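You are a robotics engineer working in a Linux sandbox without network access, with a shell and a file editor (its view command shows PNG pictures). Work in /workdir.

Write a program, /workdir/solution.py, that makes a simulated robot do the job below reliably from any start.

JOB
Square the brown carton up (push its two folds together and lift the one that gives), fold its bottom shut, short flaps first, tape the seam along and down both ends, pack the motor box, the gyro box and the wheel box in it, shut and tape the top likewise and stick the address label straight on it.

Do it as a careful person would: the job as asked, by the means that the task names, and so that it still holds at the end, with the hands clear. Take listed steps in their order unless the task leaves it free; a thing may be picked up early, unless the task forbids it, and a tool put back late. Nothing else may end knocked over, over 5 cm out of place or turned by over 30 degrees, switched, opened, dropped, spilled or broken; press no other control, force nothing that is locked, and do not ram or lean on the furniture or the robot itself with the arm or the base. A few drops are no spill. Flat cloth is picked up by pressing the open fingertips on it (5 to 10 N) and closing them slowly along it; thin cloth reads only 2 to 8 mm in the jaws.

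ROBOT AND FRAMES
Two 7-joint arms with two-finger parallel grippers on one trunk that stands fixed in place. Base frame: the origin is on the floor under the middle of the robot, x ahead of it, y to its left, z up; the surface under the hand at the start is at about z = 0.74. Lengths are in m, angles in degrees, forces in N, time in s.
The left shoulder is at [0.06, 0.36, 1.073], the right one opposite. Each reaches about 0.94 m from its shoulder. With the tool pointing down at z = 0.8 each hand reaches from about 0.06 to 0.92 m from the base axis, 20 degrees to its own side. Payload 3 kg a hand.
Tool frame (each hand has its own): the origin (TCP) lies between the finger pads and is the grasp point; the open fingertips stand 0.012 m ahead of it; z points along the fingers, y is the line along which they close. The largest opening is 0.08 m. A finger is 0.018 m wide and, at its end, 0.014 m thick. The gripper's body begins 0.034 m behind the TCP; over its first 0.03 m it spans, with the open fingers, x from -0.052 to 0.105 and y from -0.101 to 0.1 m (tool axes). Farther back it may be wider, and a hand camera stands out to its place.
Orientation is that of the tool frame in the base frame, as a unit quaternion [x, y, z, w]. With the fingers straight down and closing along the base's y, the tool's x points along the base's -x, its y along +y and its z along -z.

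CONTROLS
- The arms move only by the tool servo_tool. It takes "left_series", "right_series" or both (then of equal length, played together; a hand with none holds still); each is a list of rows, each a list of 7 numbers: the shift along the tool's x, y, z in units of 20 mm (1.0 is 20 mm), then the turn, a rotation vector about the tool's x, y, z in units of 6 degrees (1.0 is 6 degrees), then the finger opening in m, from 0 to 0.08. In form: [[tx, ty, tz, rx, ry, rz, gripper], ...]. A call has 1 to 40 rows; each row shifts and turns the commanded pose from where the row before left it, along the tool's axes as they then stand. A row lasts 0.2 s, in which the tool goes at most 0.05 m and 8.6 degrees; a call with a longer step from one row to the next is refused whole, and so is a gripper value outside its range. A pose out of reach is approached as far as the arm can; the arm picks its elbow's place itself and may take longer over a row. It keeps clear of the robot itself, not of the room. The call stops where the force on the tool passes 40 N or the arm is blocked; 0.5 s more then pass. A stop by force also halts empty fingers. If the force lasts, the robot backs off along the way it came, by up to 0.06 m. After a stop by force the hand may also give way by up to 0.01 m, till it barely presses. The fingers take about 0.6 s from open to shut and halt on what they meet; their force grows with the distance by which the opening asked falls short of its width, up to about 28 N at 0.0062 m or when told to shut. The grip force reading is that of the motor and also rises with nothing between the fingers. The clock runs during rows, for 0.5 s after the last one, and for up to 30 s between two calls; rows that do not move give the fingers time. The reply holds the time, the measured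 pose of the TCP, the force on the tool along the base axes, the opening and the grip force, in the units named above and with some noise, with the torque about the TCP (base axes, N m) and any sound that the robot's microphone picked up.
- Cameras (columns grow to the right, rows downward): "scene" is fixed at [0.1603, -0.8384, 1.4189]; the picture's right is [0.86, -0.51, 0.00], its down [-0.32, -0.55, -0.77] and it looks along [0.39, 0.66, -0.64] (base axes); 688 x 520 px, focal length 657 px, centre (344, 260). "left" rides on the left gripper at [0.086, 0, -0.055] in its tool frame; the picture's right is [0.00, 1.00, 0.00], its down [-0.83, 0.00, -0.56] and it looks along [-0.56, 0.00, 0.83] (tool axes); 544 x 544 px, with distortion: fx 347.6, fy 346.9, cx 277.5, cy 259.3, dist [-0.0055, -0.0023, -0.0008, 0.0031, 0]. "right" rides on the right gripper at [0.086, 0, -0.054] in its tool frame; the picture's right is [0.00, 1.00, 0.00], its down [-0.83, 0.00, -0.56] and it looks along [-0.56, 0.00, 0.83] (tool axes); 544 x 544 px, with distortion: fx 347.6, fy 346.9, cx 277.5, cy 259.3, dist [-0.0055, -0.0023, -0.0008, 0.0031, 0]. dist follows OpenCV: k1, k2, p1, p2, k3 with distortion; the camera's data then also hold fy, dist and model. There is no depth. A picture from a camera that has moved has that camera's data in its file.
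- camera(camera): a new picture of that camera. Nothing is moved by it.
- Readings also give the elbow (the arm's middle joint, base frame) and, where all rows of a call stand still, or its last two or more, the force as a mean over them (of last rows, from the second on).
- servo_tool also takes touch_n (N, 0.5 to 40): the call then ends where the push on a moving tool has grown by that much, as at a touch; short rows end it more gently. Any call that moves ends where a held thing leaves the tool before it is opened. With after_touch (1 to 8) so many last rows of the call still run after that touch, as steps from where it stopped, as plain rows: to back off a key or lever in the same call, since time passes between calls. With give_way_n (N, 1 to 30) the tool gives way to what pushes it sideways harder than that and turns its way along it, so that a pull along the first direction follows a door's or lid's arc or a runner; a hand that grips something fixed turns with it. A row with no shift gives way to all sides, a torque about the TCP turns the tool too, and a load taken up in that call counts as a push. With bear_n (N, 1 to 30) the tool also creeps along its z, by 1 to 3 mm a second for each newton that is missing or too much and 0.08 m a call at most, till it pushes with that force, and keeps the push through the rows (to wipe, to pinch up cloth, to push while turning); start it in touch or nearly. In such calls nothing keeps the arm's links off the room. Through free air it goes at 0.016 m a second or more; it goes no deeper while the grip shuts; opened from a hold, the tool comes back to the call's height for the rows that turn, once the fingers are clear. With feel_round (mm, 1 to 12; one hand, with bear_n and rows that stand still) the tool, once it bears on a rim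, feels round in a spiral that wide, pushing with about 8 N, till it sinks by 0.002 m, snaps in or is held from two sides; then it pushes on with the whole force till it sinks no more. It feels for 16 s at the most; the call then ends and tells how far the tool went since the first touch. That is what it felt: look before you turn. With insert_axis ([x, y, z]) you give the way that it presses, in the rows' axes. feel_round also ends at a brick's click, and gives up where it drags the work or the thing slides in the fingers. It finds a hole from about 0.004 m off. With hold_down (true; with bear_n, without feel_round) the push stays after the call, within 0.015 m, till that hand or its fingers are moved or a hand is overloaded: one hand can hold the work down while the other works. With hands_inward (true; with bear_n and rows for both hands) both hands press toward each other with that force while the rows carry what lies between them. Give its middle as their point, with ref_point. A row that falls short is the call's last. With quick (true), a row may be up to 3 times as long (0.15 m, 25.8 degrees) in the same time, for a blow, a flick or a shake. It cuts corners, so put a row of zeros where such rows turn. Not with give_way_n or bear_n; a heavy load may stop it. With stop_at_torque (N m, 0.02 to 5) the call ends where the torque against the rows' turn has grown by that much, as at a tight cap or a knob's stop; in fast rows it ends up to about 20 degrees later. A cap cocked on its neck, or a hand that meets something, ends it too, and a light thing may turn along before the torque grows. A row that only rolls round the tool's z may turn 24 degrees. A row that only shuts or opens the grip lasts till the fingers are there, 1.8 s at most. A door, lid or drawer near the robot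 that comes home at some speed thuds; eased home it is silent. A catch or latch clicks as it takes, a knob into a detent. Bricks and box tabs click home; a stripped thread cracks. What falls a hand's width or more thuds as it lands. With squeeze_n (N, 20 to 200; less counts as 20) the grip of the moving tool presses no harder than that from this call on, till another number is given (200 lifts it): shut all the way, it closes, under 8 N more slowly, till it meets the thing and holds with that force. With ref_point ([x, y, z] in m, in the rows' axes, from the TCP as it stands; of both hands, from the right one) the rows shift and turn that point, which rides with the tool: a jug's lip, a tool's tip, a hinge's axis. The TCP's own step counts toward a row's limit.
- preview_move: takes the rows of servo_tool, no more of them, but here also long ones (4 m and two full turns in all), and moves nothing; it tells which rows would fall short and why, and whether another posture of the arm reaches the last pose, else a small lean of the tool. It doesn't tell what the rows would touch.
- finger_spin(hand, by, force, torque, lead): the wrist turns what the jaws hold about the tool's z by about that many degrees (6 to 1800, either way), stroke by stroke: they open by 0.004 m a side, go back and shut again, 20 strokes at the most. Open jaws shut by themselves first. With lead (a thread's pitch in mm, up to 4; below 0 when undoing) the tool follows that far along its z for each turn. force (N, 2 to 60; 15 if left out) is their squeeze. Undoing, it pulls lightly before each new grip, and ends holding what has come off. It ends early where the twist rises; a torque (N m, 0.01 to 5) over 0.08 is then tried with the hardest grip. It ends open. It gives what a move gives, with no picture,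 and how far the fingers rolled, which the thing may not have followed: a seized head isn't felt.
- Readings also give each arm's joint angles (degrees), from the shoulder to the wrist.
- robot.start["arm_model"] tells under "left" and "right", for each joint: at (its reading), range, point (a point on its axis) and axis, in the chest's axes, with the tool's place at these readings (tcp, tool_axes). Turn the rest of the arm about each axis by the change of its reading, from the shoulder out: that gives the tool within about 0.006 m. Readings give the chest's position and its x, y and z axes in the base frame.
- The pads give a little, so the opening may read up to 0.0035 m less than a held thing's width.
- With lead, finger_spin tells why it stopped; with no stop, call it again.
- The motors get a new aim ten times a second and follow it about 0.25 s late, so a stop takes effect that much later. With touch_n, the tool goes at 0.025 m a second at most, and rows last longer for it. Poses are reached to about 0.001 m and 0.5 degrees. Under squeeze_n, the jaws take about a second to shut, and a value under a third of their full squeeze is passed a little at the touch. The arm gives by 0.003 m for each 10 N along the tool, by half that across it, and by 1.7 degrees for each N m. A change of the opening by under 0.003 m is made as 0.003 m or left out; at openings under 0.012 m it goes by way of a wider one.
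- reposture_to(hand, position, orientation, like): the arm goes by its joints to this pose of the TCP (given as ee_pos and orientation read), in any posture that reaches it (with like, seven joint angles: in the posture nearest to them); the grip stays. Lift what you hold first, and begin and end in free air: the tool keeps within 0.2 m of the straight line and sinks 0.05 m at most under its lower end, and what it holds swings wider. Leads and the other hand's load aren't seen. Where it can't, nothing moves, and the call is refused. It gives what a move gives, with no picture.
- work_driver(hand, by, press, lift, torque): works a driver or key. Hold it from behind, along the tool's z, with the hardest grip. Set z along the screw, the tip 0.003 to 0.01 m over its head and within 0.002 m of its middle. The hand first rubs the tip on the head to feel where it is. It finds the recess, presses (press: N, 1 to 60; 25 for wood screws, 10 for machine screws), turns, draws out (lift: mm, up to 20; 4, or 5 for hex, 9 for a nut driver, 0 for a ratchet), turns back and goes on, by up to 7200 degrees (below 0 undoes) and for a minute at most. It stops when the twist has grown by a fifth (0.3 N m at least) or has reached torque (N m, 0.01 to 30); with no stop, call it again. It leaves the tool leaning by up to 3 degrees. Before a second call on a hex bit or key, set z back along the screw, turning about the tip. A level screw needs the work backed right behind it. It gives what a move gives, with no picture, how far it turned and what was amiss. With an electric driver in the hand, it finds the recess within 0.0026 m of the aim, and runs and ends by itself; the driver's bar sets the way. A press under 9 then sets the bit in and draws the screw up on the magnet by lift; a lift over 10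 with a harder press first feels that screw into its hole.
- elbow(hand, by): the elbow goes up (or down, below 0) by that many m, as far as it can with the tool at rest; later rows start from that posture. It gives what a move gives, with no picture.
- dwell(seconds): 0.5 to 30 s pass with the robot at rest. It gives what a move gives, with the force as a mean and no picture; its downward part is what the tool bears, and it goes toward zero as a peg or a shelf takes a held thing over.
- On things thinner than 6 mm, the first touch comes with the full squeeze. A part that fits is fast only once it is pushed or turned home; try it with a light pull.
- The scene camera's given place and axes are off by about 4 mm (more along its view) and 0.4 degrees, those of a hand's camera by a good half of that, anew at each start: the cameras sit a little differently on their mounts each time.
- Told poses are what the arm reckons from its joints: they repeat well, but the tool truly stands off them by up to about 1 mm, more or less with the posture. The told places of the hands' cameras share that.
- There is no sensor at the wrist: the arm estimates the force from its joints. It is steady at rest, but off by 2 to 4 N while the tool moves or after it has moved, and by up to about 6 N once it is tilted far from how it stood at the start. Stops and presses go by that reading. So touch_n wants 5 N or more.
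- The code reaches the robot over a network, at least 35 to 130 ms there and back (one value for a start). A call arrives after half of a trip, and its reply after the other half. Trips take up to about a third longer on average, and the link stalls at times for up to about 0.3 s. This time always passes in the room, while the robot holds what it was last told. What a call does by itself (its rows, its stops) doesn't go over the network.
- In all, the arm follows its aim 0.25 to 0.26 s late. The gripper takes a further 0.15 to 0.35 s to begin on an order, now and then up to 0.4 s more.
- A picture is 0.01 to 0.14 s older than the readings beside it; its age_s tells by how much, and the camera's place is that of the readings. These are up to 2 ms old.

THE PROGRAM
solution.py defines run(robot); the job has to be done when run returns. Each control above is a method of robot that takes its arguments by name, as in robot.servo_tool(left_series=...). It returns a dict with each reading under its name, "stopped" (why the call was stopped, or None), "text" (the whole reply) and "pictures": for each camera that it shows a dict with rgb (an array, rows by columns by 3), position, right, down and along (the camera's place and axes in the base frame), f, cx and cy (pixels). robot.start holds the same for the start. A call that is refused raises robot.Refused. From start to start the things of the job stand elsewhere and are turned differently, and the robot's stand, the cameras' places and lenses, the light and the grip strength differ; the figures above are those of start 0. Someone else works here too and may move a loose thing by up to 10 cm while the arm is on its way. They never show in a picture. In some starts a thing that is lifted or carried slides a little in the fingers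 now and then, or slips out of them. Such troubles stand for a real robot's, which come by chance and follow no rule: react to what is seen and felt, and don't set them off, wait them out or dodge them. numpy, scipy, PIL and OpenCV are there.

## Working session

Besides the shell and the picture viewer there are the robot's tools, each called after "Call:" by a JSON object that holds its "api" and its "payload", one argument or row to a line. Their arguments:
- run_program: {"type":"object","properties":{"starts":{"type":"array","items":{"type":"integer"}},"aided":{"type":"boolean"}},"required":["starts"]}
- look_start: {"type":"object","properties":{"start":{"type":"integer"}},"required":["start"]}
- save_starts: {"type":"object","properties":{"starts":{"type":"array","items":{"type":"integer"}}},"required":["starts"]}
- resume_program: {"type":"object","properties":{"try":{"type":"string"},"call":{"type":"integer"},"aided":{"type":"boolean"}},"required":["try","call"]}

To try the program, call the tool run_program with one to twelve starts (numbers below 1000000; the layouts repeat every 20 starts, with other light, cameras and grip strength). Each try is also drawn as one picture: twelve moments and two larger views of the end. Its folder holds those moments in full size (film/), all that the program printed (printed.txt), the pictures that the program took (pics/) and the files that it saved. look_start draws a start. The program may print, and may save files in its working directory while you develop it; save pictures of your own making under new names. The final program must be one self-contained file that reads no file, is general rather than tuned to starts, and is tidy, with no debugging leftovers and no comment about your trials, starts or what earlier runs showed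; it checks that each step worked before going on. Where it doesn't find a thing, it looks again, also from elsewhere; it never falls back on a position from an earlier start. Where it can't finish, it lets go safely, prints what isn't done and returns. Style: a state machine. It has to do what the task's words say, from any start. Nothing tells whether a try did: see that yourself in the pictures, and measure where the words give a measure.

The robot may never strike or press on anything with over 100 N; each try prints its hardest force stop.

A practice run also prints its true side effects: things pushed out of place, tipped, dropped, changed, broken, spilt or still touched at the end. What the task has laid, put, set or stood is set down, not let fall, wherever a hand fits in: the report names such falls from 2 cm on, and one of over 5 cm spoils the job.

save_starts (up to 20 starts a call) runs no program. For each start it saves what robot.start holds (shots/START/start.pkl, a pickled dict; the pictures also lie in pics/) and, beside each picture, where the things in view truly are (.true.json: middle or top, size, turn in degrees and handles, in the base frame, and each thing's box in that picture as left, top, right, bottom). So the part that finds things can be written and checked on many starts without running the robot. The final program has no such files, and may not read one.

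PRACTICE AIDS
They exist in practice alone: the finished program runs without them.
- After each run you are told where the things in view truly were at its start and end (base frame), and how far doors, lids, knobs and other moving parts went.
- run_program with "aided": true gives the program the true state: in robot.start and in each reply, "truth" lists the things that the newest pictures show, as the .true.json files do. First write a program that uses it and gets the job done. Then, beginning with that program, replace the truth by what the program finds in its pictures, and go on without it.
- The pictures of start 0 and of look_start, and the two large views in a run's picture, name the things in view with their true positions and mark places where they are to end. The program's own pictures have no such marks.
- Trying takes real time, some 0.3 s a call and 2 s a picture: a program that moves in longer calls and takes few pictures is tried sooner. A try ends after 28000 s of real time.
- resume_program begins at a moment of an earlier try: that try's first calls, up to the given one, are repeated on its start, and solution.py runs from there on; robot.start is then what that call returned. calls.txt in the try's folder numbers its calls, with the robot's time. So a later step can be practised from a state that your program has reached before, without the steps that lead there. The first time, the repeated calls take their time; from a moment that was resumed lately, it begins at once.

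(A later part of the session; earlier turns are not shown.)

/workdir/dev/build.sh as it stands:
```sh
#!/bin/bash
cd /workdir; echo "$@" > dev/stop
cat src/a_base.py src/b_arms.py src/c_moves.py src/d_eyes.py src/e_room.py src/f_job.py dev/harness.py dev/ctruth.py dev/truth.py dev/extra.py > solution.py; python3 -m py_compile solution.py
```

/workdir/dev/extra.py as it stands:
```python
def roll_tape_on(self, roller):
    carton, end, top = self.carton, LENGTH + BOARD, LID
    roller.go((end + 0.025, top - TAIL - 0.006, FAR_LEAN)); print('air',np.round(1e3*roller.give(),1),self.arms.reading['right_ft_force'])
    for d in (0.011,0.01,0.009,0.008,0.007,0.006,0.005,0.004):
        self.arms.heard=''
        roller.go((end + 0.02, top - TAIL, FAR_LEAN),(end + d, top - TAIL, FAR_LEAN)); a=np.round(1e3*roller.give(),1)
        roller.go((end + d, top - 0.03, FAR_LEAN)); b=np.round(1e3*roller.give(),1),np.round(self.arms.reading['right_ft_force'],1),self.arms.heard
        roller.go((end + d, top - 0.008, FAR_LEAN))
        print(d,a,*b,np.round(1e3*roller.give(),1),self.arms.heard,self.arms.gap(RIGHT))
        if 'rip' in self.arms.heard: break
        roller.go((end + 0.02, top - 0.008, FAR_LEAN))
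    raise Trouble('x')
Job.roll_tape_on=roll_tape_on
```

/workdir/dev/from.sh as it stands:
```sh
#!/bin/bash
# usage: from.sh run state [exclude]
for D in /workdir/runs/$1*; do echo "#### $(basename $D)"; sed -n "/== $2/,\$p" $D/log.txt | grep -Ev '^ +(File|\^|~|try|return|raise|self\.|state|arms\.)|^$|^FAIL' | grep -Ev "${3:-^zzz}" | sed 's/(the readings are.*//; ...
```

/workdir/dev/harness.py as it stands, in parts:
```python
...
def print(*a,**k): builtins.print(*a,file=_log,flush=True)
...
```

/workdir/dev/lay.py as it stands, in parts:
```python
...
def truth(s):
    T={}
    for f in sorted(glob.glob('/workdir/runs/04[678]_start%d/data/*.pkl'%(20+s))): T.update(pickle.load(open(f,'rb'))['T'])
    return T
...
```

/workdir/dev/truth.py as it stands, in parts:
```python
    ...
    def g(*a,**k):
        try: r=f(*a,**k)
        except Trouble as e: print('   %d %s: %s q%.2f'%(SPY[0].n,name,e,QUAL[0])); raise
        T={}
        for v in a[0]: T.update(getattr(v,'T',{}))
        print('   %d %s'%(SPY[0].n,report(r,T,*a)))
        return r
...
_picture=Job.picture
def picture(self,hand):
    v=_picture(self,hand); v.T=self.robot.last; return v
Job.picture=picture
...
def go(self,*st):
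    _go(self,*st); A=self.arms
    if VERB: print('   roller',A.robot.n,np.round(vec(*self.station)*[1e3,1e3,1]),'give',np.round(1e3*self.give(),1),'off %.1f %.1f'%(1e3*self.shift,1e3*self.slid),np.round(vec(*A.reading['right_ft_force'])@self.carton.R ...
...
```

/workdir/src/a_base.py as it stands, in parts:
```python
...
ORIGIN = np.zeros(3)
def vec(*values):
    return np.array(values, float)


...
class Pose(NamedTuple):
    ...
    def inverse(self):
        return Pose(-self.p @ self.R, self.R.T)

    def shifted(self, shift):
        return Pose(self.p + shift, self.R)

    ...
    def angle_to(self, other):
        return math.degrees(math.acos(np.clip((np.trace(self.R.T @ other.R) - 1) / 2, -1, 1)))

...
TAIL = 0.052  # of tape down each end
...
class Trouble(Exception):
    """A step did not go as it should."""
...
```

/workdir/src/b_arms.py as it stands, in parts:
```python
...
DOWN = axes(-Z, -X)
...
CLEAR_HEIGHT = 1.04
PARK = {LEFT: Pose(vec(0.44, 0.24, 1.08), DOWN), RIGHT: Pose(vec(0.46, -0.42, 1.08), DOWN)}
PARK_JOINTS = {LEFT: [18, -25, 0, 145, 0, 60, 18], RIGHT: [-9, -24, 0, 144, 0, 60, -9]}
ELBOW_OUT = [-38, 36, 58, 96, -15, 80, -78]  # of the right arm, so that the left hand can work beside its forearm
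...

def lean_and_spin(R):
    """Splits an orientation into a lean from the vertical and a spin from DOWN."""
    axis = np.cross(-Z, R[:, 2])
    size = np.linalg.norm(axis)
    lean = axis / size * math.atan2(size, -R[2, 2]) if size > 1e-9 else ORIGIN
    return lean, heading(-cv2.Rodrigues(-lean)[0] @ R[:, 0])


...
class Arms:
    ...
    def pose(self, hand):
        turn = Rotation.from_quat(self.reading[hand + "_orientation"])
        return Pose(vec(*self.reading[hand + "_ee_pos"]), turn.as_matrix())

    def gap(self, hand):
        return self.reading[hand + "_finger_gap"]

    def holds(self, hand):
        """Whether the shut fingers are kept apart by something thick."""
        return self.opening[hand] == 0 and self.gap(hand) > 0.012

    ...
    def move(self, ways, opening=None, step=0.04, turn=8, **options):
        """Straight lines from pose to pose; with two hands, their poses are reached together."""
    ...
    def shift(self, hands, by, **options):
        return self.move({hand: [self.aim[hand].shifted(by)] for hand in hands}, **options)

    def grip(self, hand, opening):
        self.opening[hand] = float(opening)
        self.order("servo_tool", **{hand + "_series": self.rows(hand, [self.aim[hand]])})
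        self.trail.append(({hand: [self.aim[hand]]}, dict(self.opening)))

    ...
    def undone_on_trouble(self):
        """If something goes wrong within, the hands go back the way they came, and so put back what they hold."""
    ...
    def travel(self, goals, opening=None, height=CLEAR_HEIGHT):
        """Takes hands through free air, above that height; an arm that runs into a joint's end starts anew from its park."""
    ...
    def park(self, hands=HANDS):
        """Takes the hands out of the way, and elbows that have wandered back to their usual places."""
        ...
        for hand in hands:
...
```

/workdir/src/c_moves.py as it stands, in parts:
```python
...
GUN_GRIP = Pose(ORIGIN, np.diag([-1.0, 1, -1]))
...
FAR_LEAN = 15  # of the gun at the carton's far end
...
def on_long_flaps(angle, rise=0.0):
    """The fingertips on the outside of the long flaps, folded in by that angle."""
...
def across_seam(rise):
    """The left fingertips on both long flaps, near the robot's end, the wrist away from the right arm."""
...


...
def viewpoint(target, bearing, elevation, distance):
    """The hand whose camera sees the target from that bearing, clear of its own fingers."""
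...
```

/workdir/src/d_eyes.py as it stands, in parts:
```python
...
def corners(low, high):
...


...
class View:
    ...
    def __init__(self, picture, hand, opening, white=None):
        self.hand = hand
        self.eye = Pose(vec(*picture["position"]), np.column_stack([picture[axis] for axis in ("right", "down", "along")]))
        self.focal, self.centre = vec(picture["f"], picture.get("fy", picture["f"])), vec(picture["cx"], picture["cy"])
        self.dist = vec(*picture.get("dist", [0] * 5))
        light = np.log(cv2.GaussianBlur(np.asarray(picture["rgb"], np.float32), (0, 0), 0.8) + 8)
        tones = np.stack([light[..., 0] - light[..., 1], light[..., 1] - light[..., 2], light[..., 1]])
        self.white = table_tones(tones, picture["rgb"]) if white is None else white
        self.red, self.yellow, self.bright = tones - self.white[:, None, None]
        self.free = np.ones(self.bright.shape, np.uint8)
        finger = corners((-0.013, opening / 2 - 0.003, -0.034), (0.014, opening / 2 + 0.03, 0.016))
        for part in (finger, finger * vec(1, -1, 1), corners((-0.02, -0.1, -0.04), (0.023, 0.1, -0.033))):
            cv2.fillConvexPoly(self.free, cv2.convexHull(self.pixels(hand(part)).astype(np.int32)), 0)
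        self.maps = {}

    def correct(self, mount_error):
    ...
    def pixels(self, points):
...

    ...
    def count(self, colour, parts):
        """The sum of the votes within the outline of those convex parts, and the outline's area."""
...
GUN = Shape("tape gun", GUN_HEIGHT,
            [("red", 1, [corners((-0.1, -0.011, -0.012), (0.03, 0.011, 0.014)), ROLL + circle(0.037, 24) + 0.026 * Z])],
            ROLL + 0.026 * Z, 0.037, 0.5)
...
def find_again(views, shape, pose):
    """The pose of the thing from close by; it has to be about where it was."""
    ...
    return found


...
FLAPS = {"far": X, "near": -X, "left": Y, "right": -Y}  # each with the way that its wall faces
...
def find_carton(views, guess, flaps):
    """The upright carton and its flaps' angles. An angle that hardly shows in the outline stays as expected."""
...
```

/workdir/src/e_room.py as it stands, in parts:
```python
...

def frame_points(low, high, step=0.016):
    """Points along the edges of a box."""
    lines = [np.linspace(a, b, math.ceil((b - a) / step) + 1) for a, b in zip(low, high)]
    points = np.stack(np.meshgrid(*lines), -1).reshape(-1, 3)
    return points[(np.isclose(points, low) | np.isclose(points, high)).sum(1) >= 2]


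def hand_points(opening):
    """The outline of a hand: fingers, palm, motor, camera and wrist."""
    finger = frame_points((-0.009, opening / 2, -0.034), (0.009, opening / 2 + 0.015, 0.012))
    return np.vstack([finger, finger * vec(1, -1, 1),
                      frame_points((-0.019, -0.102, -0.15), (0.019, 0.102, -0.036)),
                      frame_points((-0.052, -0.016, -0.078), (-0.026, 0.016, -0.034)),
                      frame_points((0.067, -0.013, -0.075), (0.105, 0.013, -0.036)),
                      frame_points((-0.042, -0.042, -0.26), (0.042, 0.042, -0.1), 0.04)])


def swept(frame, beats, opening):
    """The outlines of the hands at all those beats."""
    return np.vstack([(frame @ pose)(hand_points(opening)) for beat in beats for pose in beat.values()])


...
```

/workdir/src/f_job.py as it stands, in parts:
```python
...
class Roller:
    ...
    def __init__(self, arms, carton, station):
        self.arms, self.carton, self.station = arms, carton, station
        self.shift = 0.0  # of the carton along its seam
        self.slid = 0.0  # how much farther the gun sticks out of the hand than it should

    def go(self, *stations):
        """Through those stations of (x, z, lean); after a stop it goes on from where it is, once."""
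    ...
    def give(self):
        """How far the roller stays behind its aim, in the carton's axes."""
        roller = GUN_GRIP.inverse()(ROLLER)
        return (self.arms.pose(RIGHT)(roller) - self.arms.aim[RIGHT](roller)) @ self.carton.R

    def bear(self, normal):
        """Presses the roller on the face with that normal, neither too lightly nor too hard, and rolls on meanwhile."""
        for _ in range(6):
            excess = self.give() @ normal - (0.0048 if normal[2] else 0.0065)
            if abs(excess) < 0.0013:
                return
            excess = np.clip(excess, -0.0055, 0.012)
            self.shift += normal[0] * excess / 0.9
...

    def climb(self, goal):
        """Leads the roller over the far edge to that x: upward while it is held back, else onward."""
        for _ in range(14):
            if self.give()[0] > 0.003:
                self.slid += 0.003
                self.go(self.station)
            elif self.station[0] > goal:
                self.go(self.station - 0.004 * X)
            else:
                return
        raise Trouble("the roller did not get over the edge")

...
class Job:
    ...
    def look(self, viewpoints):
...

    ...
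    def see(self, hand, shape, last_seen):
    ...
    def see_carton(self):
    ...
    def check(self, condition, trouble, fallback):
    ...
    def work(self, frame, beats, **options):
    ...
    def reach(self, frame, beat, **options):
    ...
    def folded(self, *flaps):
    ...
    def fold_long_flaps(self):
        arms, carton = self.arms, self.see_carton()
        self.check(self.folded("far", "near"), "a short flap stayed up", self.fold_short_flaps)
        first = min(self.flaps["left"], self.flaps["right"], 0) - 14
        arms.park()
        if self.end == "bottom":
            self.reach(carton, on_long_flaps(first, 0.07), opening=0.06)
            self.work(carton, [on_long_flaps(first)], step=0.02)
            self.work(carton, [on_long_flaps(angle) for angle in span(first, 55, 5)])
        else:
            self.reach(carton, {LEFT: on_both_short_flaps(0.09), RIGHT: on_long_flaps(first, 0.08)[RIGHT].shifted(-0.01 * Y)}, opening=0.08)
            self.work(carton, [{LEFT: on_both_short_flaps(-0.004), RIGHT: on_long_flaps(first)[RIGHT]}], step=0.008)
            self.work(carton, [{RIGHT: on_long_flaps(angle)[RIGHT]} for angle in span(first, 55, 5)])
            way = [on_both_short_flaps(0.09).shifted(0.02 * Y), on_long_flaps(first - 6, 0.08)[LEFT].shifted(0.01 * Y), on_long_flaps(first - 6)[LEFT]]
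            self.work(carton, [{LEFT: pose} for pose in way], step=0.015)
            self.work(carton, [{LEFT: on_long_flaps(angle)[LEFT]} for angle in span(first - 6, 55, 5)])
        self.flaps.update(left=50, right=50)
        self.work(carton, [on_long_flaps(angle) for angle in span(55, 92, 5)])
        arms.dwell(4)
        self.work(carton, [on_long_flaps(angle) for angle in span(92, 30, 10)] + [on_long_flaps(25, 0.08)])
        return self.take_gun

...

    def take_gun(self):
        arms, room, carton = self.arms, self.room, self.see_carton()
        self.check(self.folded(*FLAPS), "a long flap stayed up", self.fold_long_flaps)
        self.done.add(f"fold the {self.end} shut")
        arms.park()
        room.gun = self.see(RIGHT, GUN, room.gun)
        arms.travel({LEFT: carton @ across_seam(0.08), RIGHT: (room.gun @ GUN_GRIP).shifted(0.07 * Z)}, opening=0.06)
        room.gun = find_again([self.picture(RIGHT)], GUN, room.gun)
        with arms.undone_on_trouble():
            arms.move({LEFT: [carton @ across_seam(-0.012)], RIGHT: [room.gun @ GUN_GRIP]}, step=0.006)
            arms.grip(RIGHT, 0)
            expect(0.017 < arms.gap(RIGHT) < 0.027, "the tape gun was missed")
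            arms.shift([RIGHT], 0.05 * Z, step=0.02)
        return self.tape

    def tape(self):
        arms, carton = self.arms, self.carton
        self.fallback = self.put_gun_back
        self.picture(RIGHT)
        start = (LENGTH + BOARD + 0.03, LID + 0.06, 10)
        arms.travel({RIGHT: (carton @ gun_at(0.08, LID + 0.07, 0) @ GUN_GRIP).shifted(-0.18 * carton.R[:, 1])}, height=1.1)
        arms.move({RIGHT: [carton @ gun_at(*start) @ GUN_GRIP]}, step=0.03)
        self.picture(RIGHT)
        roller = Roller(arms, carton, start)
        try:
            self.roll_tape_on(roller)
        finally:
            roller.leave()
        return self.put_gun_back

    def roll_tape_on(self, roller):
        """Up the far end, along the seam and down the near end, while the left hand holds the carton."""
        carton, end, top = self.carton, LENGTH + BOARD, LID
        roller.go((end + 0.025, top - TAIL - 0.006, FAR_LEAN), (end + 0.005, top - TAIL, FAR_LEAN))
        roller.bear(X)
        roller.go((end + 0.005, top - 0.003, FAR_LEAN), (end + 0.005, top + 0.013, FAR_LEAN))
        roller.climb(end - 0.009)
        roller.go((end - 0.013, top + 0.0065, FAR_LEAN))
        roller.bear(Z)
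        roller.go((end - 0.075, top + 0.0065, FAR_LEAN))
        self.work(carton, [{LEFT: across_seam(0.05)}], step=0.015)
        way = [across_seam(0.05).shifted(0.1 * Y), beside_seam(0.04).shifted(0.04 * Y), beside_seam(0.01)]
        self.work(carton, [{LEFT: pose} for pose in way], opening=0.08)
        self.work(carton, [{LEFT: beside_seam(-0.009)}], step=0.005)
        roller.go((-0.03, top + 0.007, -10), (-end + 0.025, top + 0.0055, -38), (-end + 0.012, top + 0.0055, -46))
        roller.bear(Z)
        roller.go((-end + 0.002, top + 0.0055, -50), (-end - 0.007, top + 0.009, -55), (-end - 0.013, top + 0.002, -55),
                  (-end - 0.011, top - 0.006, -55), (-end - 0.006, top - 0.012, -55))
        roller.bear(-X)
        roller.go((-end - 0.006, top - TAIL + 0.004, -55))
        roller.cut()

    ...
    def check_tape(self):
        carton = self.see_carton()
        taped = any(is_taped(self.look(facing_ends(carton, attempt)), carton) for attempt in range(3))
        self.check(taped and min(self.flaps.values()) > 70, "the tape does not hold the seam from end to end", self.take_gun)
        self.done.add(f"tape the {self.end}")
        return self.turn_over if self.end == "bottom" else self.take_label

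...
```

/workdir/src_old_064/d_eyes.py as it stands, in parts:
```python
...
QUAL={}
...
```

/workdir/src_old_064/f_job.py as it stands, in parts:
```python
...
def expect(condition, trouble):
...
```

```bash
cd /workdir; : > dev/extra.py; python3 - <<'EOF'
import re
def sub(f,a,b):
    s=open('src/'+f).read(); assert s.count(a)==1,(f,a,s.count(a)); open('src/'+f,'w').write(s.replace(a,b))
sub('b_arms.py','RIGHT: Pose(vec(0.46, -0.42, 1.08), DOWN)}','RIGHT: Pose(vec(0.44, -0.52, 1.08), DOWN)}')
sub('b_arms.py','RIGHT: [-9, -24, 0, 144, 0, 60, -9]}','RIGHT: [-23, -23, 0, 143, 0, 60, -23]}')
sub('e_room.py','''def frame_points(low, high, step=0.016):
    """Points along the edges of a box."""''','''def frame_points(low, high, step):
    """Points along the edges of a box."""''')
s=open('src/e_room.py').read()
i=s.index('def hand_points'); j=s.index('def swept')
s=s[:i]+'''def hand_points(opening):
    return np.vstack([frame_points(low, high, max(0.016, 0.45 * np.subtract(high, low).min())) for low, high in hand_parts(opening)])


'''+s[j:]
open('src/e_room.py','w').write(s)
sub('b_arms.py','''def lean_and_spin(R):''','''def hand_parts(opening):
    """Boxes that outline a hand: fingers, palm, motor, camera and wrist."""
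    return [((-0.009, opening / 2, -0.034), (0.009, opening / 2 + 0.015, 0.012)),
            ((-0.009, -opening / 2 - 0.015, -0.034), (0.009, -opening / 2, 0.012)),
            ((-0.019, -0.102, -0.15), (0.019, 0.102, -0.036)),
            ((-0.052, -0.016, -0.078), (-0.026, 0.016, -0.034)),
            ((0.067, -0.013, -0.075), (0.105, 0.013, -0.036)),
            ((-0.042, -0.042, -0.26), (0.042, 0.042, -0.1))]


def lean_and_spin(R):''')
sub('d_eyes.py','''            cv2.fillConvexPoly(self.free, cv2.convexHull(self.pixels(hand(part)).astype(np.int32)), 0)
        self.maps = {}
''','''            self.hide(hand(part))
        self.maps = {}

    def hide(self, part):
        """Leaves out what lies behind that convex part."""
        cv2.fillConvexPoly(self.free, cv2.convexHull(self.pixels(part).astype(np.int32)), 0)
''')
f='f_job.py'
sub(f,'''        self.slid = 0.0  # how much farther the gun sticks out of the hand than it should
''','''        self.slid = 0.0  # how much farther the gun sticks out of the hand than it should
        self.rest = ORIGIN  # what give reads in free air
''')
sub(f,'''self.arms.aim[RIGHT](roller)) @ self.carton.R

    def bear(self, normal):
        """Presses the roller on the face with that normal, neither too lightly nor too hard, and rolls on meanwhile."""
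        for _ in range(6):
            excess = self.give() @ normal - (0.0048 if normal[2] else 0.0065)
            if abs(excess) < 0.0013:
                return
''','''self.arms.aim[RIGHT](roller)) @ self.carton.R - self.rest

    def bear(self, normal, give):
        """Presses the roller on the face with that normal till the arm gives by that much, and rolls on meanwhile."""
        for _ in range(6):
            excess = self.give() @ normal - give
            if abs(excess) < 0.0012:
                return
''')
sub(f,'''    def climb(self, goal):''','''    def begin(self, x, z, lean):
        """Sets the roller on the far end and rolls it up a little, ever harder till the tape is heard to unwind."""
        for give in (0.0072, 0.009, 0.011):
            self.go((x + 0.02, z - 0.006, lean))
            self.rest = self.rest + self.give()
            self.arms.heard = ""
            self.go((x, z, lean))
            self.bear(X, give)
            self.go((x, z + 0.022, lean))
            if "rip" in self.arms.heard:
                return
            self.go((x + 0.02, z + 0.022, lean))
        raise Trouble("the tape did not stick")

    def climb(self, goal):''')
sub(f,'''        roller.go((end + 0.025, top - TAIL - 0.006, FAR_LEAN), (end + 0.005, top - TAIL, FAR_LEAN))
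        roller.bear(X)
''','''        roller.begin(end + 0.005, top - TAIL, FAR_LEAN)
''')
sub(f,'''        roller.bear(Z)
        roller.go((end - 0.075''','''        roller.bear(Z, 0.0042)
        roller.go((end - 0.075''')
sub(f,'''        roller.bear(Z)
        roller.go((-end + 0.002''','''        roller.bear(Z, 0.0046)
        roller.go((-end + 0.002''')
sub(f,'roller.bear(-X)','roller.bear(-X, 0.0056)')
s=open('src/'+f).read()
i=s.index('    def take_gun'); j=s.index('    def tape(')
s=s[:i]+'''    def hold_shut(self):
        """Holds the long flaps down with the left hand, and looks where that has left the carton."""
        arms, carton = self.arms, self.see_carton()
        self.check(self.folded(*FLAPS), "a long flap stayed up", self.fold_long_flaps)
        arms.park()
        self.reach(carton, {LEFT: across_seam(0.08)}, opening=0.06)
        self.work(carton, [{LEFT: across_seam(-0.012)}], step=0.006)
        view, = self.look({RIGHT: viewpoint(carton.p, carton.yaw - 80, 50, 0.33)})
        for part in hand_parts(arms.gap(LEFT)):
            view.hide(arms.pose(LEFT)(corners(*part)))
        self.carton, flaps = find_carton([view], carton, dict.fromkeys(FLAPS, 90))
        expect(min(flaps.values()) > 70, "the flaps are not held shut")
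        self.done.add(f"fold the {self.end} shut")
        return self.take_gun

    def take_gun(self):
        arms, room = self.arms, self.room
        room.gun = self.see(RIGHT, GUN, room.gun)
        arms.travel({RIGHT: (room.gun @ GUN_GRIP).shifted(0.07 * Z)}, opening=0.06)
        room.gun = find_again([self.picture(RIGHT)], GUN, room.gun)
        with arms.undone_on_trouble():
            arms.move({RIGHT: [room.gun @ GUN_GRIP]}, step=0.01)
            arms.grip(RIGHT, 0)
            expect(0.017 < arms.gap(RIGHT) < 0.027, "the tape gun was missed")
            arms.shift([RIGHT], 0.05 * Z, step=0.02)
        return self.tape

'''+s[j:]
s=s.replace('''[on_long_flaps(25, 0.08)])
        return self.take_gun''','''[on_long_flaps(25, 0.08)])
        return self.hold_shut''').replace('from end to end", self.take_gun)','from end to end", self.hold_shut)')
open('src/'+f,'w').write(s)
EOF
cat >> dev/truth.py <<'EOF'
def _inhand(r,T,views,name,held):
    return 'x'
_fih=find_in_hand
def find_in_hand(view,name,held):
    r=_fih(view,name,held); e=''
    if name in view.T: e='true %s tilt %s'%(np.round(1e3*(view.hand.inverse()(view.T[name]['centre'])-held.p),1),view.T[name].get('tilt'))
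    print('   in hand',name,np.round(1e3*(r.p-held.p),1),round(r.angle_to(held),1),'q%.2f'%QUAL[0],e); return r
EOF
sed -i "/print('   in hand'/d" src/f_job.py
python3 - <<'EOF'
s=open('/workdir/dev/truth.py').read()
s=s.replace("def _inhand(r,T,views,name,held):\n    return 'x'\n","")
s=s.replace("    v=_picture(self,hand); v.T=self.robot.last; return v","""    v=_picture(self,hand); v.T=self.robot.last; g=v.T.get('red tape gun')
    if g and hand==RIGHT and self.arms.holds(RIGHT):
        a,b=1e3*v.hand.inverse()(g['centre'])-vec(-52,17,0),1e3*v.hand.inverse()(g['handles'][0])-vec(42,0,0)
        if max(np.abs(a).max(),np.abs(b).max())>2.5: print('   gun in hand',np.round(a),np.round(b))
    return v""")
open('/workdir/dev/truth.py','w').write(s)
EOF
dev/build.sh trouble
```

```text
(no output)
```

Call:
{"api": "run_program", "payload": {
  "starts": [44,42,43,40],
  "aided": true
}}

```text
start 44: the program ran to its end; ended at 355 s after 163 calls; force stops 1, the hardest at 40 N; side effects: parcel front bottom is still touched; parcel gun is still touched; picture: runs/074_start44/film.png
truly, at the start (base frame, m): brown carton middle [0.567, -0.225, 0.742], turned 3.0 degrees; motor box middle [0.533, 0.113, 0.758], turned 100.0 degrees; brown carton inside top [0.569, -0.264, 0.811], turned 3.0 degrees; gyro box middle [0.774, 0.15, 0.753], turned 80.0 degrees; wheel box middle [0.549, -0.044, 0.755], turned -82.0 degrees; address label middle [0.743, 0.022, 0.815], turned -113.0 degrees; label feeder middle [0.778, 0.007, 0.777], turned -113.0 degrees; brown carton left bottom flap middle [0.543, -0.302, 0.748], turned to 0.0 degrees (shut 90.0, open 0.0); brown carton front bottom flap middle [0.571, -0.304, 0.742], turned to 0.0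 degrees (shut 90.0, open 0.0); red tape gun middle [0.667, -0.449, 0.769], turned 15.0 degrees; brown carton left wall middle [0.539, -0.226, 0.748], turned to 2.0 degrees (shut 90.0, open 0.0); brown carton back bottom flap middle [0.706, -0.297, 0.75], turned to 0.0 degrees (shut 90.0, open 0.0); new propeller middle [0.599, -0.61, 0.765], turned 0.0 degrees; brown carton left top flap middle [0.535, -0.151, 0.748], turned to 0.0 degrees (shut 90.0, open 0.0); brown carton back wall middle [0.701, -0.218, 0.75], turned to 178.0 degrees (shut 90.0, open 0.0); brown carton front top flap middle [0.563, -0.146, 0.742], turned to 0.0 degrees (shut 90.0, open 0.0)
truly, at the end (base frame, m): brown carton middle [0.556, -0.1, 0.853], turned 177.0 degrees; motor box middle [0.533, 0.113, 0.758], turned 100.0 degrees; brown carton inside top [0.552, -0.169, 0.891], turned 177.0 degrees; gyro box middle [0.774, 0.15, 0.753], turned 80.0 degrees; wheel box middle [0.629, 0.065, 0.755], turned -67.0 degrees; address label middle [0.743, 0.022, 0.815], turned -113.0 degrees; brown carton front bottom flap middle [0.554, -0.135, 0.897], turned to 90.6 degrees (shut 90.0, open 0.0); red tape gun middle [0.377, -0.158, 1.036], turned -2.0 degrees; brown carton right bottom flap middle [0.49, -0.166, 0.891], turned to 94.0 degrees (shut 90.0, open 0.0); brown carton back bottom flap middle [0.551, -0.204, 0.897], turned to 90.6 degrees (shut 90.0, open 0.0); brown carton left bottom flap middle [0.615, -0.173, 0.892], turned to 93.3 degrees (shut 90.0, open 0.0); brown carton right wall middle [0.456, -0.164, 0.853], turned to 90.5 degrees (shut 90.0, open 0.0); brown carton left wall middle [0.649, -0.175, 0.853], turned to 90.5 degrees (shut 90.0, open 0.0); brown carton back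 wall middle [0.549, -0.239, 0.853], turned to 89.5 degrees (shut 90.0, open 0.0); brown carton front top flap middle [0.556, -0.101, 0.774], turned to 1.1 degrees (shut 90.0, open 0.0); brown carton right top flap middle [0.456, -0.164, 0.778], turned to 0.0 degrees (shut 90.0, open 0.0)
truly, parts that move: brown carton left bottom flap turns from 90 (shut) to 0 (open) degrees: 0 at the start, 0 to 151.5 on the way, 93.3 at the end; brown carton front bottom flap turns from 90 (shut) to 0 (open) degrees: 0 at the start, -1.2 to 90.6 on the way, 90.6 at the end; brown carton left wall turns from 90 (shut) to 0 (open) degrees: 2 at the start, 2 to 133.6 on the way, 90.5 at the end; brown carton back bottom flap turns from 90 (shut) to 0 (open) degrees: 0 at the start, -1.6 to 90.6 on the way, 90.6 at the end; brown carton left top flap turns from 90 (shut) to 0 (open) degrees: 0 at the start, 0 to 0 on the way, 0 at the end; brown carton back wall turns from 90 (shut) to 0 (open) degrees: 178 at the start, 46.4 to 178 on the way, 89.5 at the end; brown carton front top flap turns from 90 (shut) to 0 (open) degrees: 0 at the start, 0 to 2.7 on the way, 1.1 at the end; brown carton back top flap turns from 90 (shut) to 0 (open) degrees: 0 at the start, -1.1 to 1.2 on the way, 0.6 at the end

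start 42: the program ran to its end; ended at 704 s after 318 calls; force stops 0; side effects: parcel front top is still touched; parcel gun is still touched; picture: runs/074_start42/film.png
truly, at the start (base frame, m): motor box middle [0.446, 0.088, 0.758], turned 33.0 degrees; brown carton inside top [0.501, -0.103, 0.811], turned -80.0 degrees; wheel box middle [0.644, 0.141, 0.755], turned 132.0 degrees; address label middle [0.699, 0.009, 0.815], turned -102.0 degrees; brown carton back top flap middle [0.641, -0.214, 0.75], turned to 0.0 degrees (shut 90.0, open 0.0); red tape gun middle [0.566, -0.394, 0.769], turned 18.0 degrees; brown carton back wall middle [0.563, -0.229, 0.75], turned to 178.0 degrees (shut 90.0, open 0.0); brown carton right bottom flap middle [0.495, -0.269, 0.744], turned to -0.0 degrees (shut 90.0, open 0.0); brown carton back bottom flap middle [0.486, -0.243, 0.75], turned to 0.0 degrees (shut 90.0, open 0.0); brown carton front top flap middle [0.617, -0.082, 0.742], turned to 0.0 degrees (shut 90.0, open 0.0); brown carton left top flap middle [0.608, -0.055, 0.748], turned to 0.0 degrees (shut 90.0, open 0.0); label feeder middle [0.736, 0.001, 0.777], turned -102.0 degrees; brown carton left wall middle [0.534, -0.069, 0.748], turned to 2.0 degrees (shut 90.0, open 0.0); carton leaflet middle [0.926, -0.155, 0.873], turned -91.0 degrees; brown carton front bottom flap middle [0.461, -0.11, 0.742], turned to 0.0 degrees (shut 90.0, open 0.0); brown carton left bottom flap middle [0.46, -0.082, 0.748], turned to 0.0 degrees (shut 90.0, open 0.0)
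truly, at the end (base frame, m): brown carton middle [0.472, -0.066, 0.786], turned 8.0 degrees; address label middle [0.699, 0.009, 0.815], turned -102.0 degrees; brown carton front top flap middle [0.476, -0.1, 0.831], turned to 90.3 degrees (shut 90.0, open 0.0); brown carton left top flap middle [0.421, -0.142, 0.827], turned to 90.0 degrees (shut 90.0, open 0.0); red tape gun middle [0.57, -0.282, 1.037], turned 124.0 degrees; brown carton back top flap middle [0.489, -0.169, 0.831], turned to 90.2 degrees (shut 90.0, open 0.0); brown carton front bottom flap middle [0.476, -0.1, 0.742], turned to 90.1 degrees (shut 90.0, open 0.0); brown carton left wall middle [0.387, -0.148, 0.786], turned to 88.5 degrees (shut 90.0, open 0.0); brown carton right wall middle [0.579, -0.121, 0.786], turned to 88.5 degrees (shut 90.0, open 0.0); brown carton back wall middle [0.494, -0.203, 0.786], turned to 91.5 degrees (shut 90.0, open 0.0); label feeder middle [0.736, 0.001, 0.777], turned -102.0 degrees; new propeller middle [0.549, -0.56, 0.765], turned 0.0 degrees
truly, parts that move: brown carton back top flap turns from 90 (shut) to 0 (open) degrees: 0 at the start, -89.8 to 90.4 on the way, 90.2 at the end; brown carton back wall turns from 90 (shut) to 0 (open) degrees: 178 at the start, 46.6 to 178 on the way, 91.5 at the end; brown carton right bottom flap turns from 90 (shut) to 0 (open) degrees: -0 at the start, -0 to 151 on the way, 89.7 at the end; brown carton back bottom flap turns from 90 (shut) to 0 (open) degrees: 0 at the start, -1.5 to 90.4 on the way, 90.1 at the end; brown carton front top flap turns from 90 (shut) to 0 (open) degrees: 0 at the start, -89.4 to 90.4 on the way, 90.3 at the end; brown carton left top flap turns from 90 (shut) to 0 (open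) degrees: 0 at the start, 0 to 99.4 on the way, 90 at the end; brown carton left wall turns from 90 (shut) to 0 (open) degrees: 2 at the start, 2 to 133.4 on the way, 88.5 at the end; brown carton front bottom flap turns from 90 (shut) to 0 (open) degrees: 0 at the start, -1.2 to 90.4 on the way, 90.1 at the end

start 43: the program ran to its end; ended at 389 s after 193 calls; force stops 0; side effects: parcel back bottom is still touched; parcel front bottom is still touched; parcel gun is still touched; picture: runs/074_start43/film.png
truly, at the start (base frame, m): brown carton middle [0.412, -0.197, 0.742], turned -111.0 degrees; motor box middle [0.349, -0.014, 0.758], turned 5.0 degrees; brown carton inside top [0.376, -0.184, 0.811], turned -111.0 degrees; gyro box middle [0.351, 0.104, 0.753], turned -38.0 degrees; wheel box middle [0.46, 0.069, 0.755], turned 69.0 degrees; address label middle [0.558, -0.007, 0.815], turned -116.0 degrees; brown carton back top flap middle [0.438, -0.351, 0.75], turned to 0.0 degrees (shut 90.0, open 0.0); brown carton back wall middle [0.364, -0.323, 0.75], turned to 178.0 degrees (shut 90.0, open 0.0); brown carton front top flap middle [0.486, -0.225, 0.742], turned to 0.0 degrees (shut 90.0, open 0.0); brown carton left top flap middle [0.492, -0.198, 0.748], turned to 0.0 degrees (shut 90.0, open 0.0); label feeder middle [0.592, -0.023, 0.777], turned -116.0 degrees; red tape gun middle [0.437, -0.499, 0.769], turned -7.0 degrees; brown carton left wall middle [0.422, -0.171, 0.748], turned to 2.0 degrees (shut 90.0, open 0.0); brown carton back bottom flap middle [0.29, -0.295, 0.75], turned to 0.0 degrees (shut 90.0, open 0.0); brown carton right bottom flap middle [0.284, -0.323, 0.744], turned to -0.0 degrees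 (shut 90.0, open 0.0); brown carton front bottom flap middle [0.338, -0.169, 0.742], turned to 0.0 degrees (shut 90.0, open 0.0)
truly, at the end (base frame, m): brown carton middle [0.509, -0.14, 0.853], turned -169.0 degrees; motor box middle [0.349, -0.014, 0.758], turned 5.0 degrees; brown carton inside top [0.523, -0.207, 0.892], turned -169.0 degrees; gyro box middle [0.351, 0.104, 0.753], turned -38.0 degrees; wheel box middle [0.459, 0.069, 0.755], turned 90.0 degrees; address label middle [0.558, -0.007, 0.815], turned -116.0 degrees; brown carton right bottom flap middle [0.458, -0.222, 0.889], turned to 97.3 degrees (shut 90.0, open 0.0); brown carton back bottom flap middle [0.523, -0.243, 0.897], turned to 90.5 degrees (shut 90.0, open 0.0); brown carton right wall middle [0.425, -0.227, 0.853], turned to 87.1 degrees (shut 90.0, open 0.0); brown carton front bottom flap middle [0.516, -0.173, 0.897], turned to 90.6 degrees (shut 90.0, open 0.0); red tape gun middle [0.542, -0.326, 1.121], turned 101.0 degrees; brown carton back wall middle [0.53, -0.277, 0.853], turned to 92.9 degrees (shut 90.0, open 0.0); brown carton right top flap middle [0.425, -0.227, 0.778], turned to -0.0 degrees (shut 90.0, open 0.0); brown carton front top flap middle [0.509, -0.14, 0.774], turned to 0.9 degrees (shut 90.0, open 0.0); brown carton left top flap middle [0.615, -0.189, 0.778], turned to 0.0 degrees (shut 90.0, open 0.0); label feeder middle [0.592, -0.023, 0.777], turned -116.0 degrees
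truly, parts that move: brown carton back top flap turns from 90 (shut) to 0 (open) degrees: 0 at the start, 0 to 1.5 on the way, 1.3 at the end; brown carton back wall turns from 90 (shut) to 0 (open) degrees: 178 at the start, 54.6 to 178 on the way, 92.9 at the end; brown carton front top flap turns from 90 (shut) to 0 (open) degrees: 0 at the start, 0 to 1.4 on the way, 0.9 at the end; brown carton left top flap turns from 90 (shut) to 0 (open) degrees: 0 at the start, 0 to 0 on the way, 0 at the end; brown carton left wall turns from 90 (shut) to 0 (open) degrees: 2 at the start, 2 to 125.4 on the way, 87.1 at the end; brown carton back bottom flap turns from 90 (shut) to 0 (open) degrees: 0 at the start, -1.6 to 90.7 on the way, 90.5 at the end; brown carton right bottom flap turns from 90 (shut) to 0 (open) degrees: -0 at the start, -0 to 155.1 on the way, 97.3 at the end; brown carton front bottom flap turns from 90 (shut) to 0 (open) degrees: 0 at the start, -1.4 to 90.7 on the way, 90.6 at the end

start 40: the program ran to its end; ended at 596 s after 281 calls; force stops 0; side effects: none; picture: runs/074_start40/film.png
truly, at the start (base frame, m): brown carton middle [0.479, -0.247, 0.742], turned -110.0 degrees; motor box middle [0.318, -0.075, 0.758], turned 129.0 degrees; brown carton inside top [0.443, -0.234, 0.811], turned -110.0 degrees; gyro box middle [0.344, 0.023, 0.753], turned 149.0 degrees; wheel box middle [0.497, -0.043, 0.755], turned 80.0 degrees; address label middle [0.575, -0.051, 0.815], turned -88.0 degrees; label feeder middle [0.613, -0.049, 0.777], turned -88.0 degrees; brown carton back bottom flap middle [0.358, -0.347, 0.75], turned to 0.0 degrees (shut 90.0, open 0.0); brown carton back wall middle [0.433,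 -0.374, 0.75], turned to 178.0 degrees (shut 90.0, open 0.0); brown carton right bottom flap middle [0.352, -0.374, 0.744], turned to -0.0 degrees (shut 90.0, open 0.0); brown carton back top flap middle [0.507, -0.401, 0.75], turned to 0.0 degrees (shut 90.0, open 0.0); brown carton front bottom flap middle [0.405, -0.22, 0.742], turned to 0.0 degrees (shut 90.0, open 0.0); brown carton left bottom flap middle [0.418, -0.195, 0.748], turned to 0.0 degrees (shut 90.0, open 0.0); brown carton left wall middle [0.488, -0.221, 0.748], turned to 2.0 degrees (shut 90.0, open 0.0); brown carton front top flap middle [0.553, -0.274, 0.742], turned to 0.0 degrees (shut 90.0, open 0.0); brown carton left top flap middle [0.559, -0.247, 0.748], turned to 0.0 degrees (shut 90.0, open 0.0)
truly, at the end (base frame, m): brown carton middle [0.433, -0.186, 0.786], turned 18.0 degrees; motor box middle [0.422, -0.268, 0.765], turned 18.0 degrees; brown carton inside top [0.454, -0.252, 0.748], turned 18.0 degrees; gyro box middle [0.42, -0.264, 0.796], turned 19.0 degrees; wheel box middle [0.502, -0.241, 0.762], turned -160.0 degrees; address label middle [0.575, -0.051, 0.815], turned -88.0 degrees; brown carton left top flap middle [0.365, -0.281, 0.862], turned to 0.0 degrees (shut 90.0, open 0.0); brown carton right top flap middle [0.549, -0.22, 0.862], turned to -0.0 degrees (shut 90.0, open 0.0); brown carton front top flap middle [0.424, -0.161, 0.853], turned to -49.9 degrees (shut 90.0, open 0.0); brown carton back top flap middle [0.49, -0.341, 0.853], turned to -49.7 degrees (shut 90.0, open 0.0); brown carton left wall middle [0.365, -0.281, 0.786], turned to 87.1 degrees (shut 90.0, open 0.0); brown carton right wall middle [0.549, -0.221, 0.786], turned to 87.1 degrees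 (shut 90.0, open 0.0); brown carton back wall middle [0.482, -0.316, 0.786], turned to 92.9 degrees (shut 90.0, open 0.0); brown carton left bottom flap middle [0.397, -0.269, 0.746], turned to 89.9 degrees (shut 90.0, open 0.0); brown carton right bottom flap middle [0.517, -0.233, 0.746], turned to 89.9 degrees (shut 90.0, open 0.0); label feeder middle [0.613, -0.049, 0.777], turned -88.0 degrees
truly, parts that move: brown carton back bottom flap turns from 90 (shut) to 0 (open) degrees: 0 at the start, -1.6 to 90.4 on the way, 90 at the end; brown carton back wall turns from 90 (shut) to 0 (open) degrees: 178 at the start, 55 to 178 on the way, 92.9 at the end; brown carton right bottom flap turns from 90 (shut) to 0 (open) degrees: -0 at the start, -0 to 155.2 on the way, 89.9 at the end; brown carton back top flap turns from 90 (shut) to 0 (open) degrees: 0 at the start, -89.3 to 2.3 on the way, -49.7 at the end; brown carton front bottom flap turns from 90 (shut) to 0 (open) degrees: 0 at the start, -1.3 to 90.4 on the way, 90.2 at the end; brown carton left bottom flap turns from 90 (shut) to 0 (open) degrees: 0 at the start, 0 to 153 on the way, 89.9 at the end; brown carton left wall turns from 90 (shut) to 0 (open) degrees: 2 at the start, 2 to 125 on the way, 87.1 at the end; brown carton front top flap turns from 90 (shut) to 0 (open) degrees: 0 at the start, -89.7 to 1.6 on the way, -49.9 at the end
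```

```bash
cd /workdir; dev/from.sh 074 hold_shut 'SOUND.*snap|^ +[lr] \[' | cut -c1-140
```

```text
#### 074_start40
== hold_shut call 128 t=279
   131 carton at 0.490 -0.235 11 flaps 74 68 52 54 (92 93 51 51) err   1.3   2.0  -0.0 sh 87.1 q0.93
   136 carton at 0.488 -0.231 10 flaps 90 90 90 90 (92 93 90 90) err   0.8   5.0  -1.0 sh 87.1 q0.92
== take_gun call 137 t=299
   139 tape gun at 0.492 -0.549 -4  q0.92
   141 tape gun at 0.491 -0.548 -4 err   0.8  -0.6   0.3 q0.88
== tape call 145 t=312
   roller shift 5.7 slid 0.0 gap 22.6
== put_gun_back call 173 t=365
== check_tape call 181 t=384
   184 carton at 0.490 -0.235 11 flaps 90 90 82 90 (91 92 90 90) err   1.3   1.2   0.0 sh 87.1 q0.96
   187 taped True
== turn_over call 188 t=393
== splay call 203 t=438
   206 carton at 0.462 -0.258 18 flaps -2 -2 0 2 (-0 -0 -0 1) err   0.9   1.3   0.1 sh 87.2 q0.96
== pack call 213 t=468
   216 carton at 0.462 -0.257 18 flaps -2 -4 -49 -49 (-0 -0 -48 -48) err   1.8   1.0   0.4 sh 87.1 q0.94
   219 motor box at 0.311 -0.067 136 err   0.8   0.9   0.2 q0.30
   221 motor box at 0.313 -0.067 136 err  -0.5  -0.4   0.2 q0.92
   in hand motor box [-2.1  0.   1. ] 0.8 q0.51 true [ 0.8  0.  -0.9] tilt 0
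   give [ 1.8 -3.  13.8] [2.0, 5.5, 25.7]
== pack call 231 t=501
   234 carton at 0.460 -0.253 19 flaps -2 -4 -49 -49 (-0 0 -49 -49) err   1.5   1.5   0.8 sh 87.1 q0.83
   238 gyro box at 0.343 0.023 150 err   1.0   0.7   1.4 q0.82
   240 gyro box at 0.344 0.023 149 err  -0.4  -0.1   0.0 q0.96
   in hand gyro box [-1.6  0.   0.5] 0.0 q0.45 true [ 0.7 -0.1 -0.6] tilt 0
   give [ 1.1 -0.8  4.4] [3.3, -0.1, 7.0]
== pack call 250 t=535
   253 carton at 0.460 -0.253 19 flaps -2 -4 -49 -49 (-0 0 -49 -49) err   1.4   1.4   0.9 sh 87.1 q0.79
   257 wheel box at 0.478 0.024 94 err  -0.4   0.1  -0.0 q0.88
   259 wheel box at 0.477 0.025 94 err   1.0   0.9  -0.5 q0.99
   in hand wheel box [-1.8  0.   1.8] 1.5 q0.49 true [-0.8  0.5  0.8] tilt 0
   give [ 1.7 -2.9 14. ] [-4.9, 3.7, 22.5]
== fold_short_flaps call 269 t=572
   272 carton at 0.459 -0.250 19 flaps -2 -4 -51 -49 (-0 0 -50 -50) err   1.5   1.1   1.0 sh 87.1 q0.73
   NOTE 276 ['left hand out of reach, : row 14 (row 14: the arm would meet the other arm; short by 0.013 m and 2.0 degrees)']
   NOTE 278 ['left hand out of reach, : row 14 (row 14: the arm would meet the other arm; short by 0.013 m and 2.0 degrees)']
fold_short_flaps: the left hand fell short
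  281 t=595  l[0.326 -0.280 1.041] F[-1 3 1] g55.0 j4=103| r[0.595 -0.207 1.040] F[-2 -1 -2] g54.9 j4=102|  btf=-49.7 ftf=-49.9 lbf=89.9 lw=
end 281 595.4 not done: ['fold the top shut', 'tape the top', 'stick the label on']
#### 074_start42
== hold_shut call 108 t=243
   111 carton at 0.510 -0.102 17 flaps 72 74 50 54 (93 90 51 51) err  -0.4   0.0   1.0 sh 87.1 q0.92
   116 carton at 0.509 -0.101 15 flaps 90 90 90 90 (93 90 90 90) err  -1.1  -0.7  -0.9 sh 87.1 q0.92
== take_gun call 117 t=263
   119 tape gun at 0.522 -0.426 18  q0.90
   121 tape gun at 0.523 -0.426 18 err   1.4  -0.3   0.2 q0.90
== tape call 125 t=276
   roller shift -1.4 slid 0.0 gap 21.9
== put_gun_back call 151 t=331
== check_tape call 159 t=347
   162 carton at 0.511 -0.101 16 flaps 90 90 90 90 (93 91 90 90) err  -0.7  -0.8   0.5 sh 87.1 q0.95
   165 taped True
== turn_over call 166 t=355
== splay call 182 t=401
   185 carton at 0.489 -0.140 9 flaps -2 0 0 0 (-0 -0 0 1) err  -1.0  -0.2   0.2 sh 87.2 q0.97
== pack call 192 t=430
   195 carton at 0.488 -0.141 10 flaps 0 0 -47 -47 (-0 -0 -48 -48) err  -0.7  -0.5   1.0 sh 87.1 q0.96
   198 motor box at 0.449 0.087 34 err   2.5  -2.5   1.1 q0.76
   200 motor box at 0.445 0.088 32 err  -1.0   0.2  -0.5 q0.93
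   in hand motor box [-1.1  0.   0.2] 0.3 q0.50 true [ 1.2 -0.1  0. ] tilt 0
   give [ 1.8 -2.  13.8] [-4.2, 2.3, 26.1]
== pack call 210 t=464
   213 carton at 0.487 -0.137 10 flaps 0 0 -49 -49 (-0 -0 -49 -49) err  -0.6  -0.6   0.7 sh 87.1 q0.84
   216 gyro box at 0.457 0.209 88 err  -0.8  -1.9   0.0 q0.75
   218 gyro box at 0.455 0.209 88 err  -1.2   0.3  -0.3 q0.96
   in hand gyro box [-3.6  0.   1.7] 2.0 q0.48 true [-0.5 -0.1  0.2] tilt 0
   give [ 1.1 -0.8  4.1] [-1.8, 0.4, 11.1]
== pack call 228 t=495
   231 carton at 0.487 -0.137 10 flaps 0 0 -49 -49 (-0 -0 -49 -49) err  -0.8  -0.8   0.6 sh 87.1 q0.80
   234 wheel box at 0.647 0.141 132 err  -2.1  -1.9   0.1 q0.92
   236 wheel box at 0.644 0.141 132 err  -0.4   0.2   0.2 q0.98
   in hand wheel box [-1.5  0.   3. ] 3.2 q0.46 true [1.4 0.6 0.4] tilt 0
   give [ 1.8 -1.8 13.8] [-4.3, 3.1, 26.9]
== fold_short_flaps call 246 t=527
   249 carton at 0.486 -0.134 10 flaps 0 0 -49 -49 (-0 -0 -50 -50) err  -0.5  -0.1   1.3 sh 87.1 q0.74
== fold_long_flaps call 260 t=567
   263 carton at 0.481 -0.136 8 flaps 60 60 -51 -49 (62 58 -50 -50) err  -1.4  -1.6   0.5 sh 87.1 q0.79
== hold_shut call 274 t=613
   277 carton at 0.482 -0.134 9 flaps 78 76 52 52 (88 88 50 50) err  -1.4  -0.8   0.5 sh 88.5 q0.93
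   282 carton at 0.481 -0.135 8 flaps 90 90 90 90 (90 90 90 90) err  -1.6  -0.3  -0.2 sh 88.5 q0.89
== take_gun call 283 t=634
   285 tape gun at 0.523 -0.426 18  q0.91
   287 tape gun at 0.523 -0.427 18 err   1.5  -0.5   0.3 q0.91
== tape call 291 t=647
   NOTE 310 ['right hand out of reach, : row 1 (row 1: joint 4 at its end ; short by 0.01 m and 2.0 degrees)']
   NOTE 311 ['right hand out of reach, : row 4 (row 4: joint 4 at its end ; short by 0.006 m and 1.0 degrees)']
   roller shift 0.0 slid 0.0 gap 22.6
   NOTE 312 ['right hand out of reach, : row 1 (row 1: joint 4 at its end ; short by 0.022 m and 3.0 degrees)']
tape: the right hand fell short
  318 t=703  l[0.464 -0.082 0.847] F[-3 1 21] g80.0 j4=126| r[0.554 -0.287 1.089] F[-0 1 -4] g21.9 j4=118| snap  btf=90.2 fbf=90.1 ftf=90.3 
end 318 703.3 not done: ['tape the top', 'stick the label on']
#### 074_start43
== hold_shut call 150 t=316
   153 carton at 0.522 -0.207 13 flaps 58 72 50 54 (98 98 52 52) err   2.5   1.4   1.5 sh 87.1 q0.91
   158 carton at 0.521 -0.203 11 flaps 90 90 90 90 (98 98 91 90) err   1.5   4.4  -0.4 sh 87.1 q0.92
== take_gun call 159 t=336
   161 tape gun at 0.385 -0.509 -7  q0.95
   163 tape gun at 0.385 -0.510 -7 err   1.9   0.5   0.1 q0.88
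== tape call 167 t=350
   gun in hand [1. 1. 4.] [ 0. -0. -4.]
   roller shift -16.6 slid 0.0 gap 23.0
tape: the roller did not find the carton
  193 t=389  l[0.465 -0.224 0.914] F[-2 -0 18] g60.1 j4=108| r[0.526 -0.334 1.173] F[-1 -0 -1] g21.8 j4=119|  bbf=90.5 fbf=90.6 lbf=97.6 lw=
end 193 389.2 not done: ['tape the bottom', 'pack the motor box', 'pack the gyro box', 'pack the wheel box', 'fold the top shut', 'tape the 
#### 074_start44
== hold_shut call 120 t=282
   123 carton at 0.552 -0.170 8 flaps 78 70 50 56 (91 94 51 51) err  -0.3  -1.9   1.4 sh 87.1 q0.91
   128 carton at 0.554 -0.168 -3 flaps 90 90 90 90 (93 94 91 90) err  -0.4  -0.4  -0.9 sh 90.5 q0.91
== take_gun call 129 t=302
   131 tape gun at 0.621 -0.481 16 err  -0.2  -1.8   0.5 q0.92
   133 tape gun at 0.621 -0.480 15 err  -0.4  -1.1   0.5 q0.89
== tape call 137 t=315
   NOTE 157 ['right hand out of reach, : row 3 (row 3: joint 4 at its end ; short by 0.012 m and 3.0 degrees)']
   NOTE 158 ['right hand out of reach, : row 3 (row 3: joint 4 at its end ; short by 0.006 m and 1.0 degrees)']
   roller shift -2.6 slid 0.0 gap 22.0
   NOTE 159 ['right hand out of reach, : row 1 (row 1: joint 4 at its end ; short by 0.037 m and 3.0 degrees)']
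   NOTE 160 ['right hand out of reach, : row 1 (row 1: joint 4 at its end ; short by 0.003 m and 0.0 degrees)']
tape: the right hand fell short
  163 t=355  l[0.547 -0.113 0.914] F[-4 3 19] g79.9 j4=112| r[0.325 -0.157 1.054] F[-0 2 10] g22.1 j4=174|  bbf=90.6 fbf=90.6 lbf=93.3 lw=90
end 163 354.9 not done: ['tape the bottom', 'pack the motor box', 'pack the gyro box', 'pack the wheel box', 'fold the top shut', 'tape the 
```

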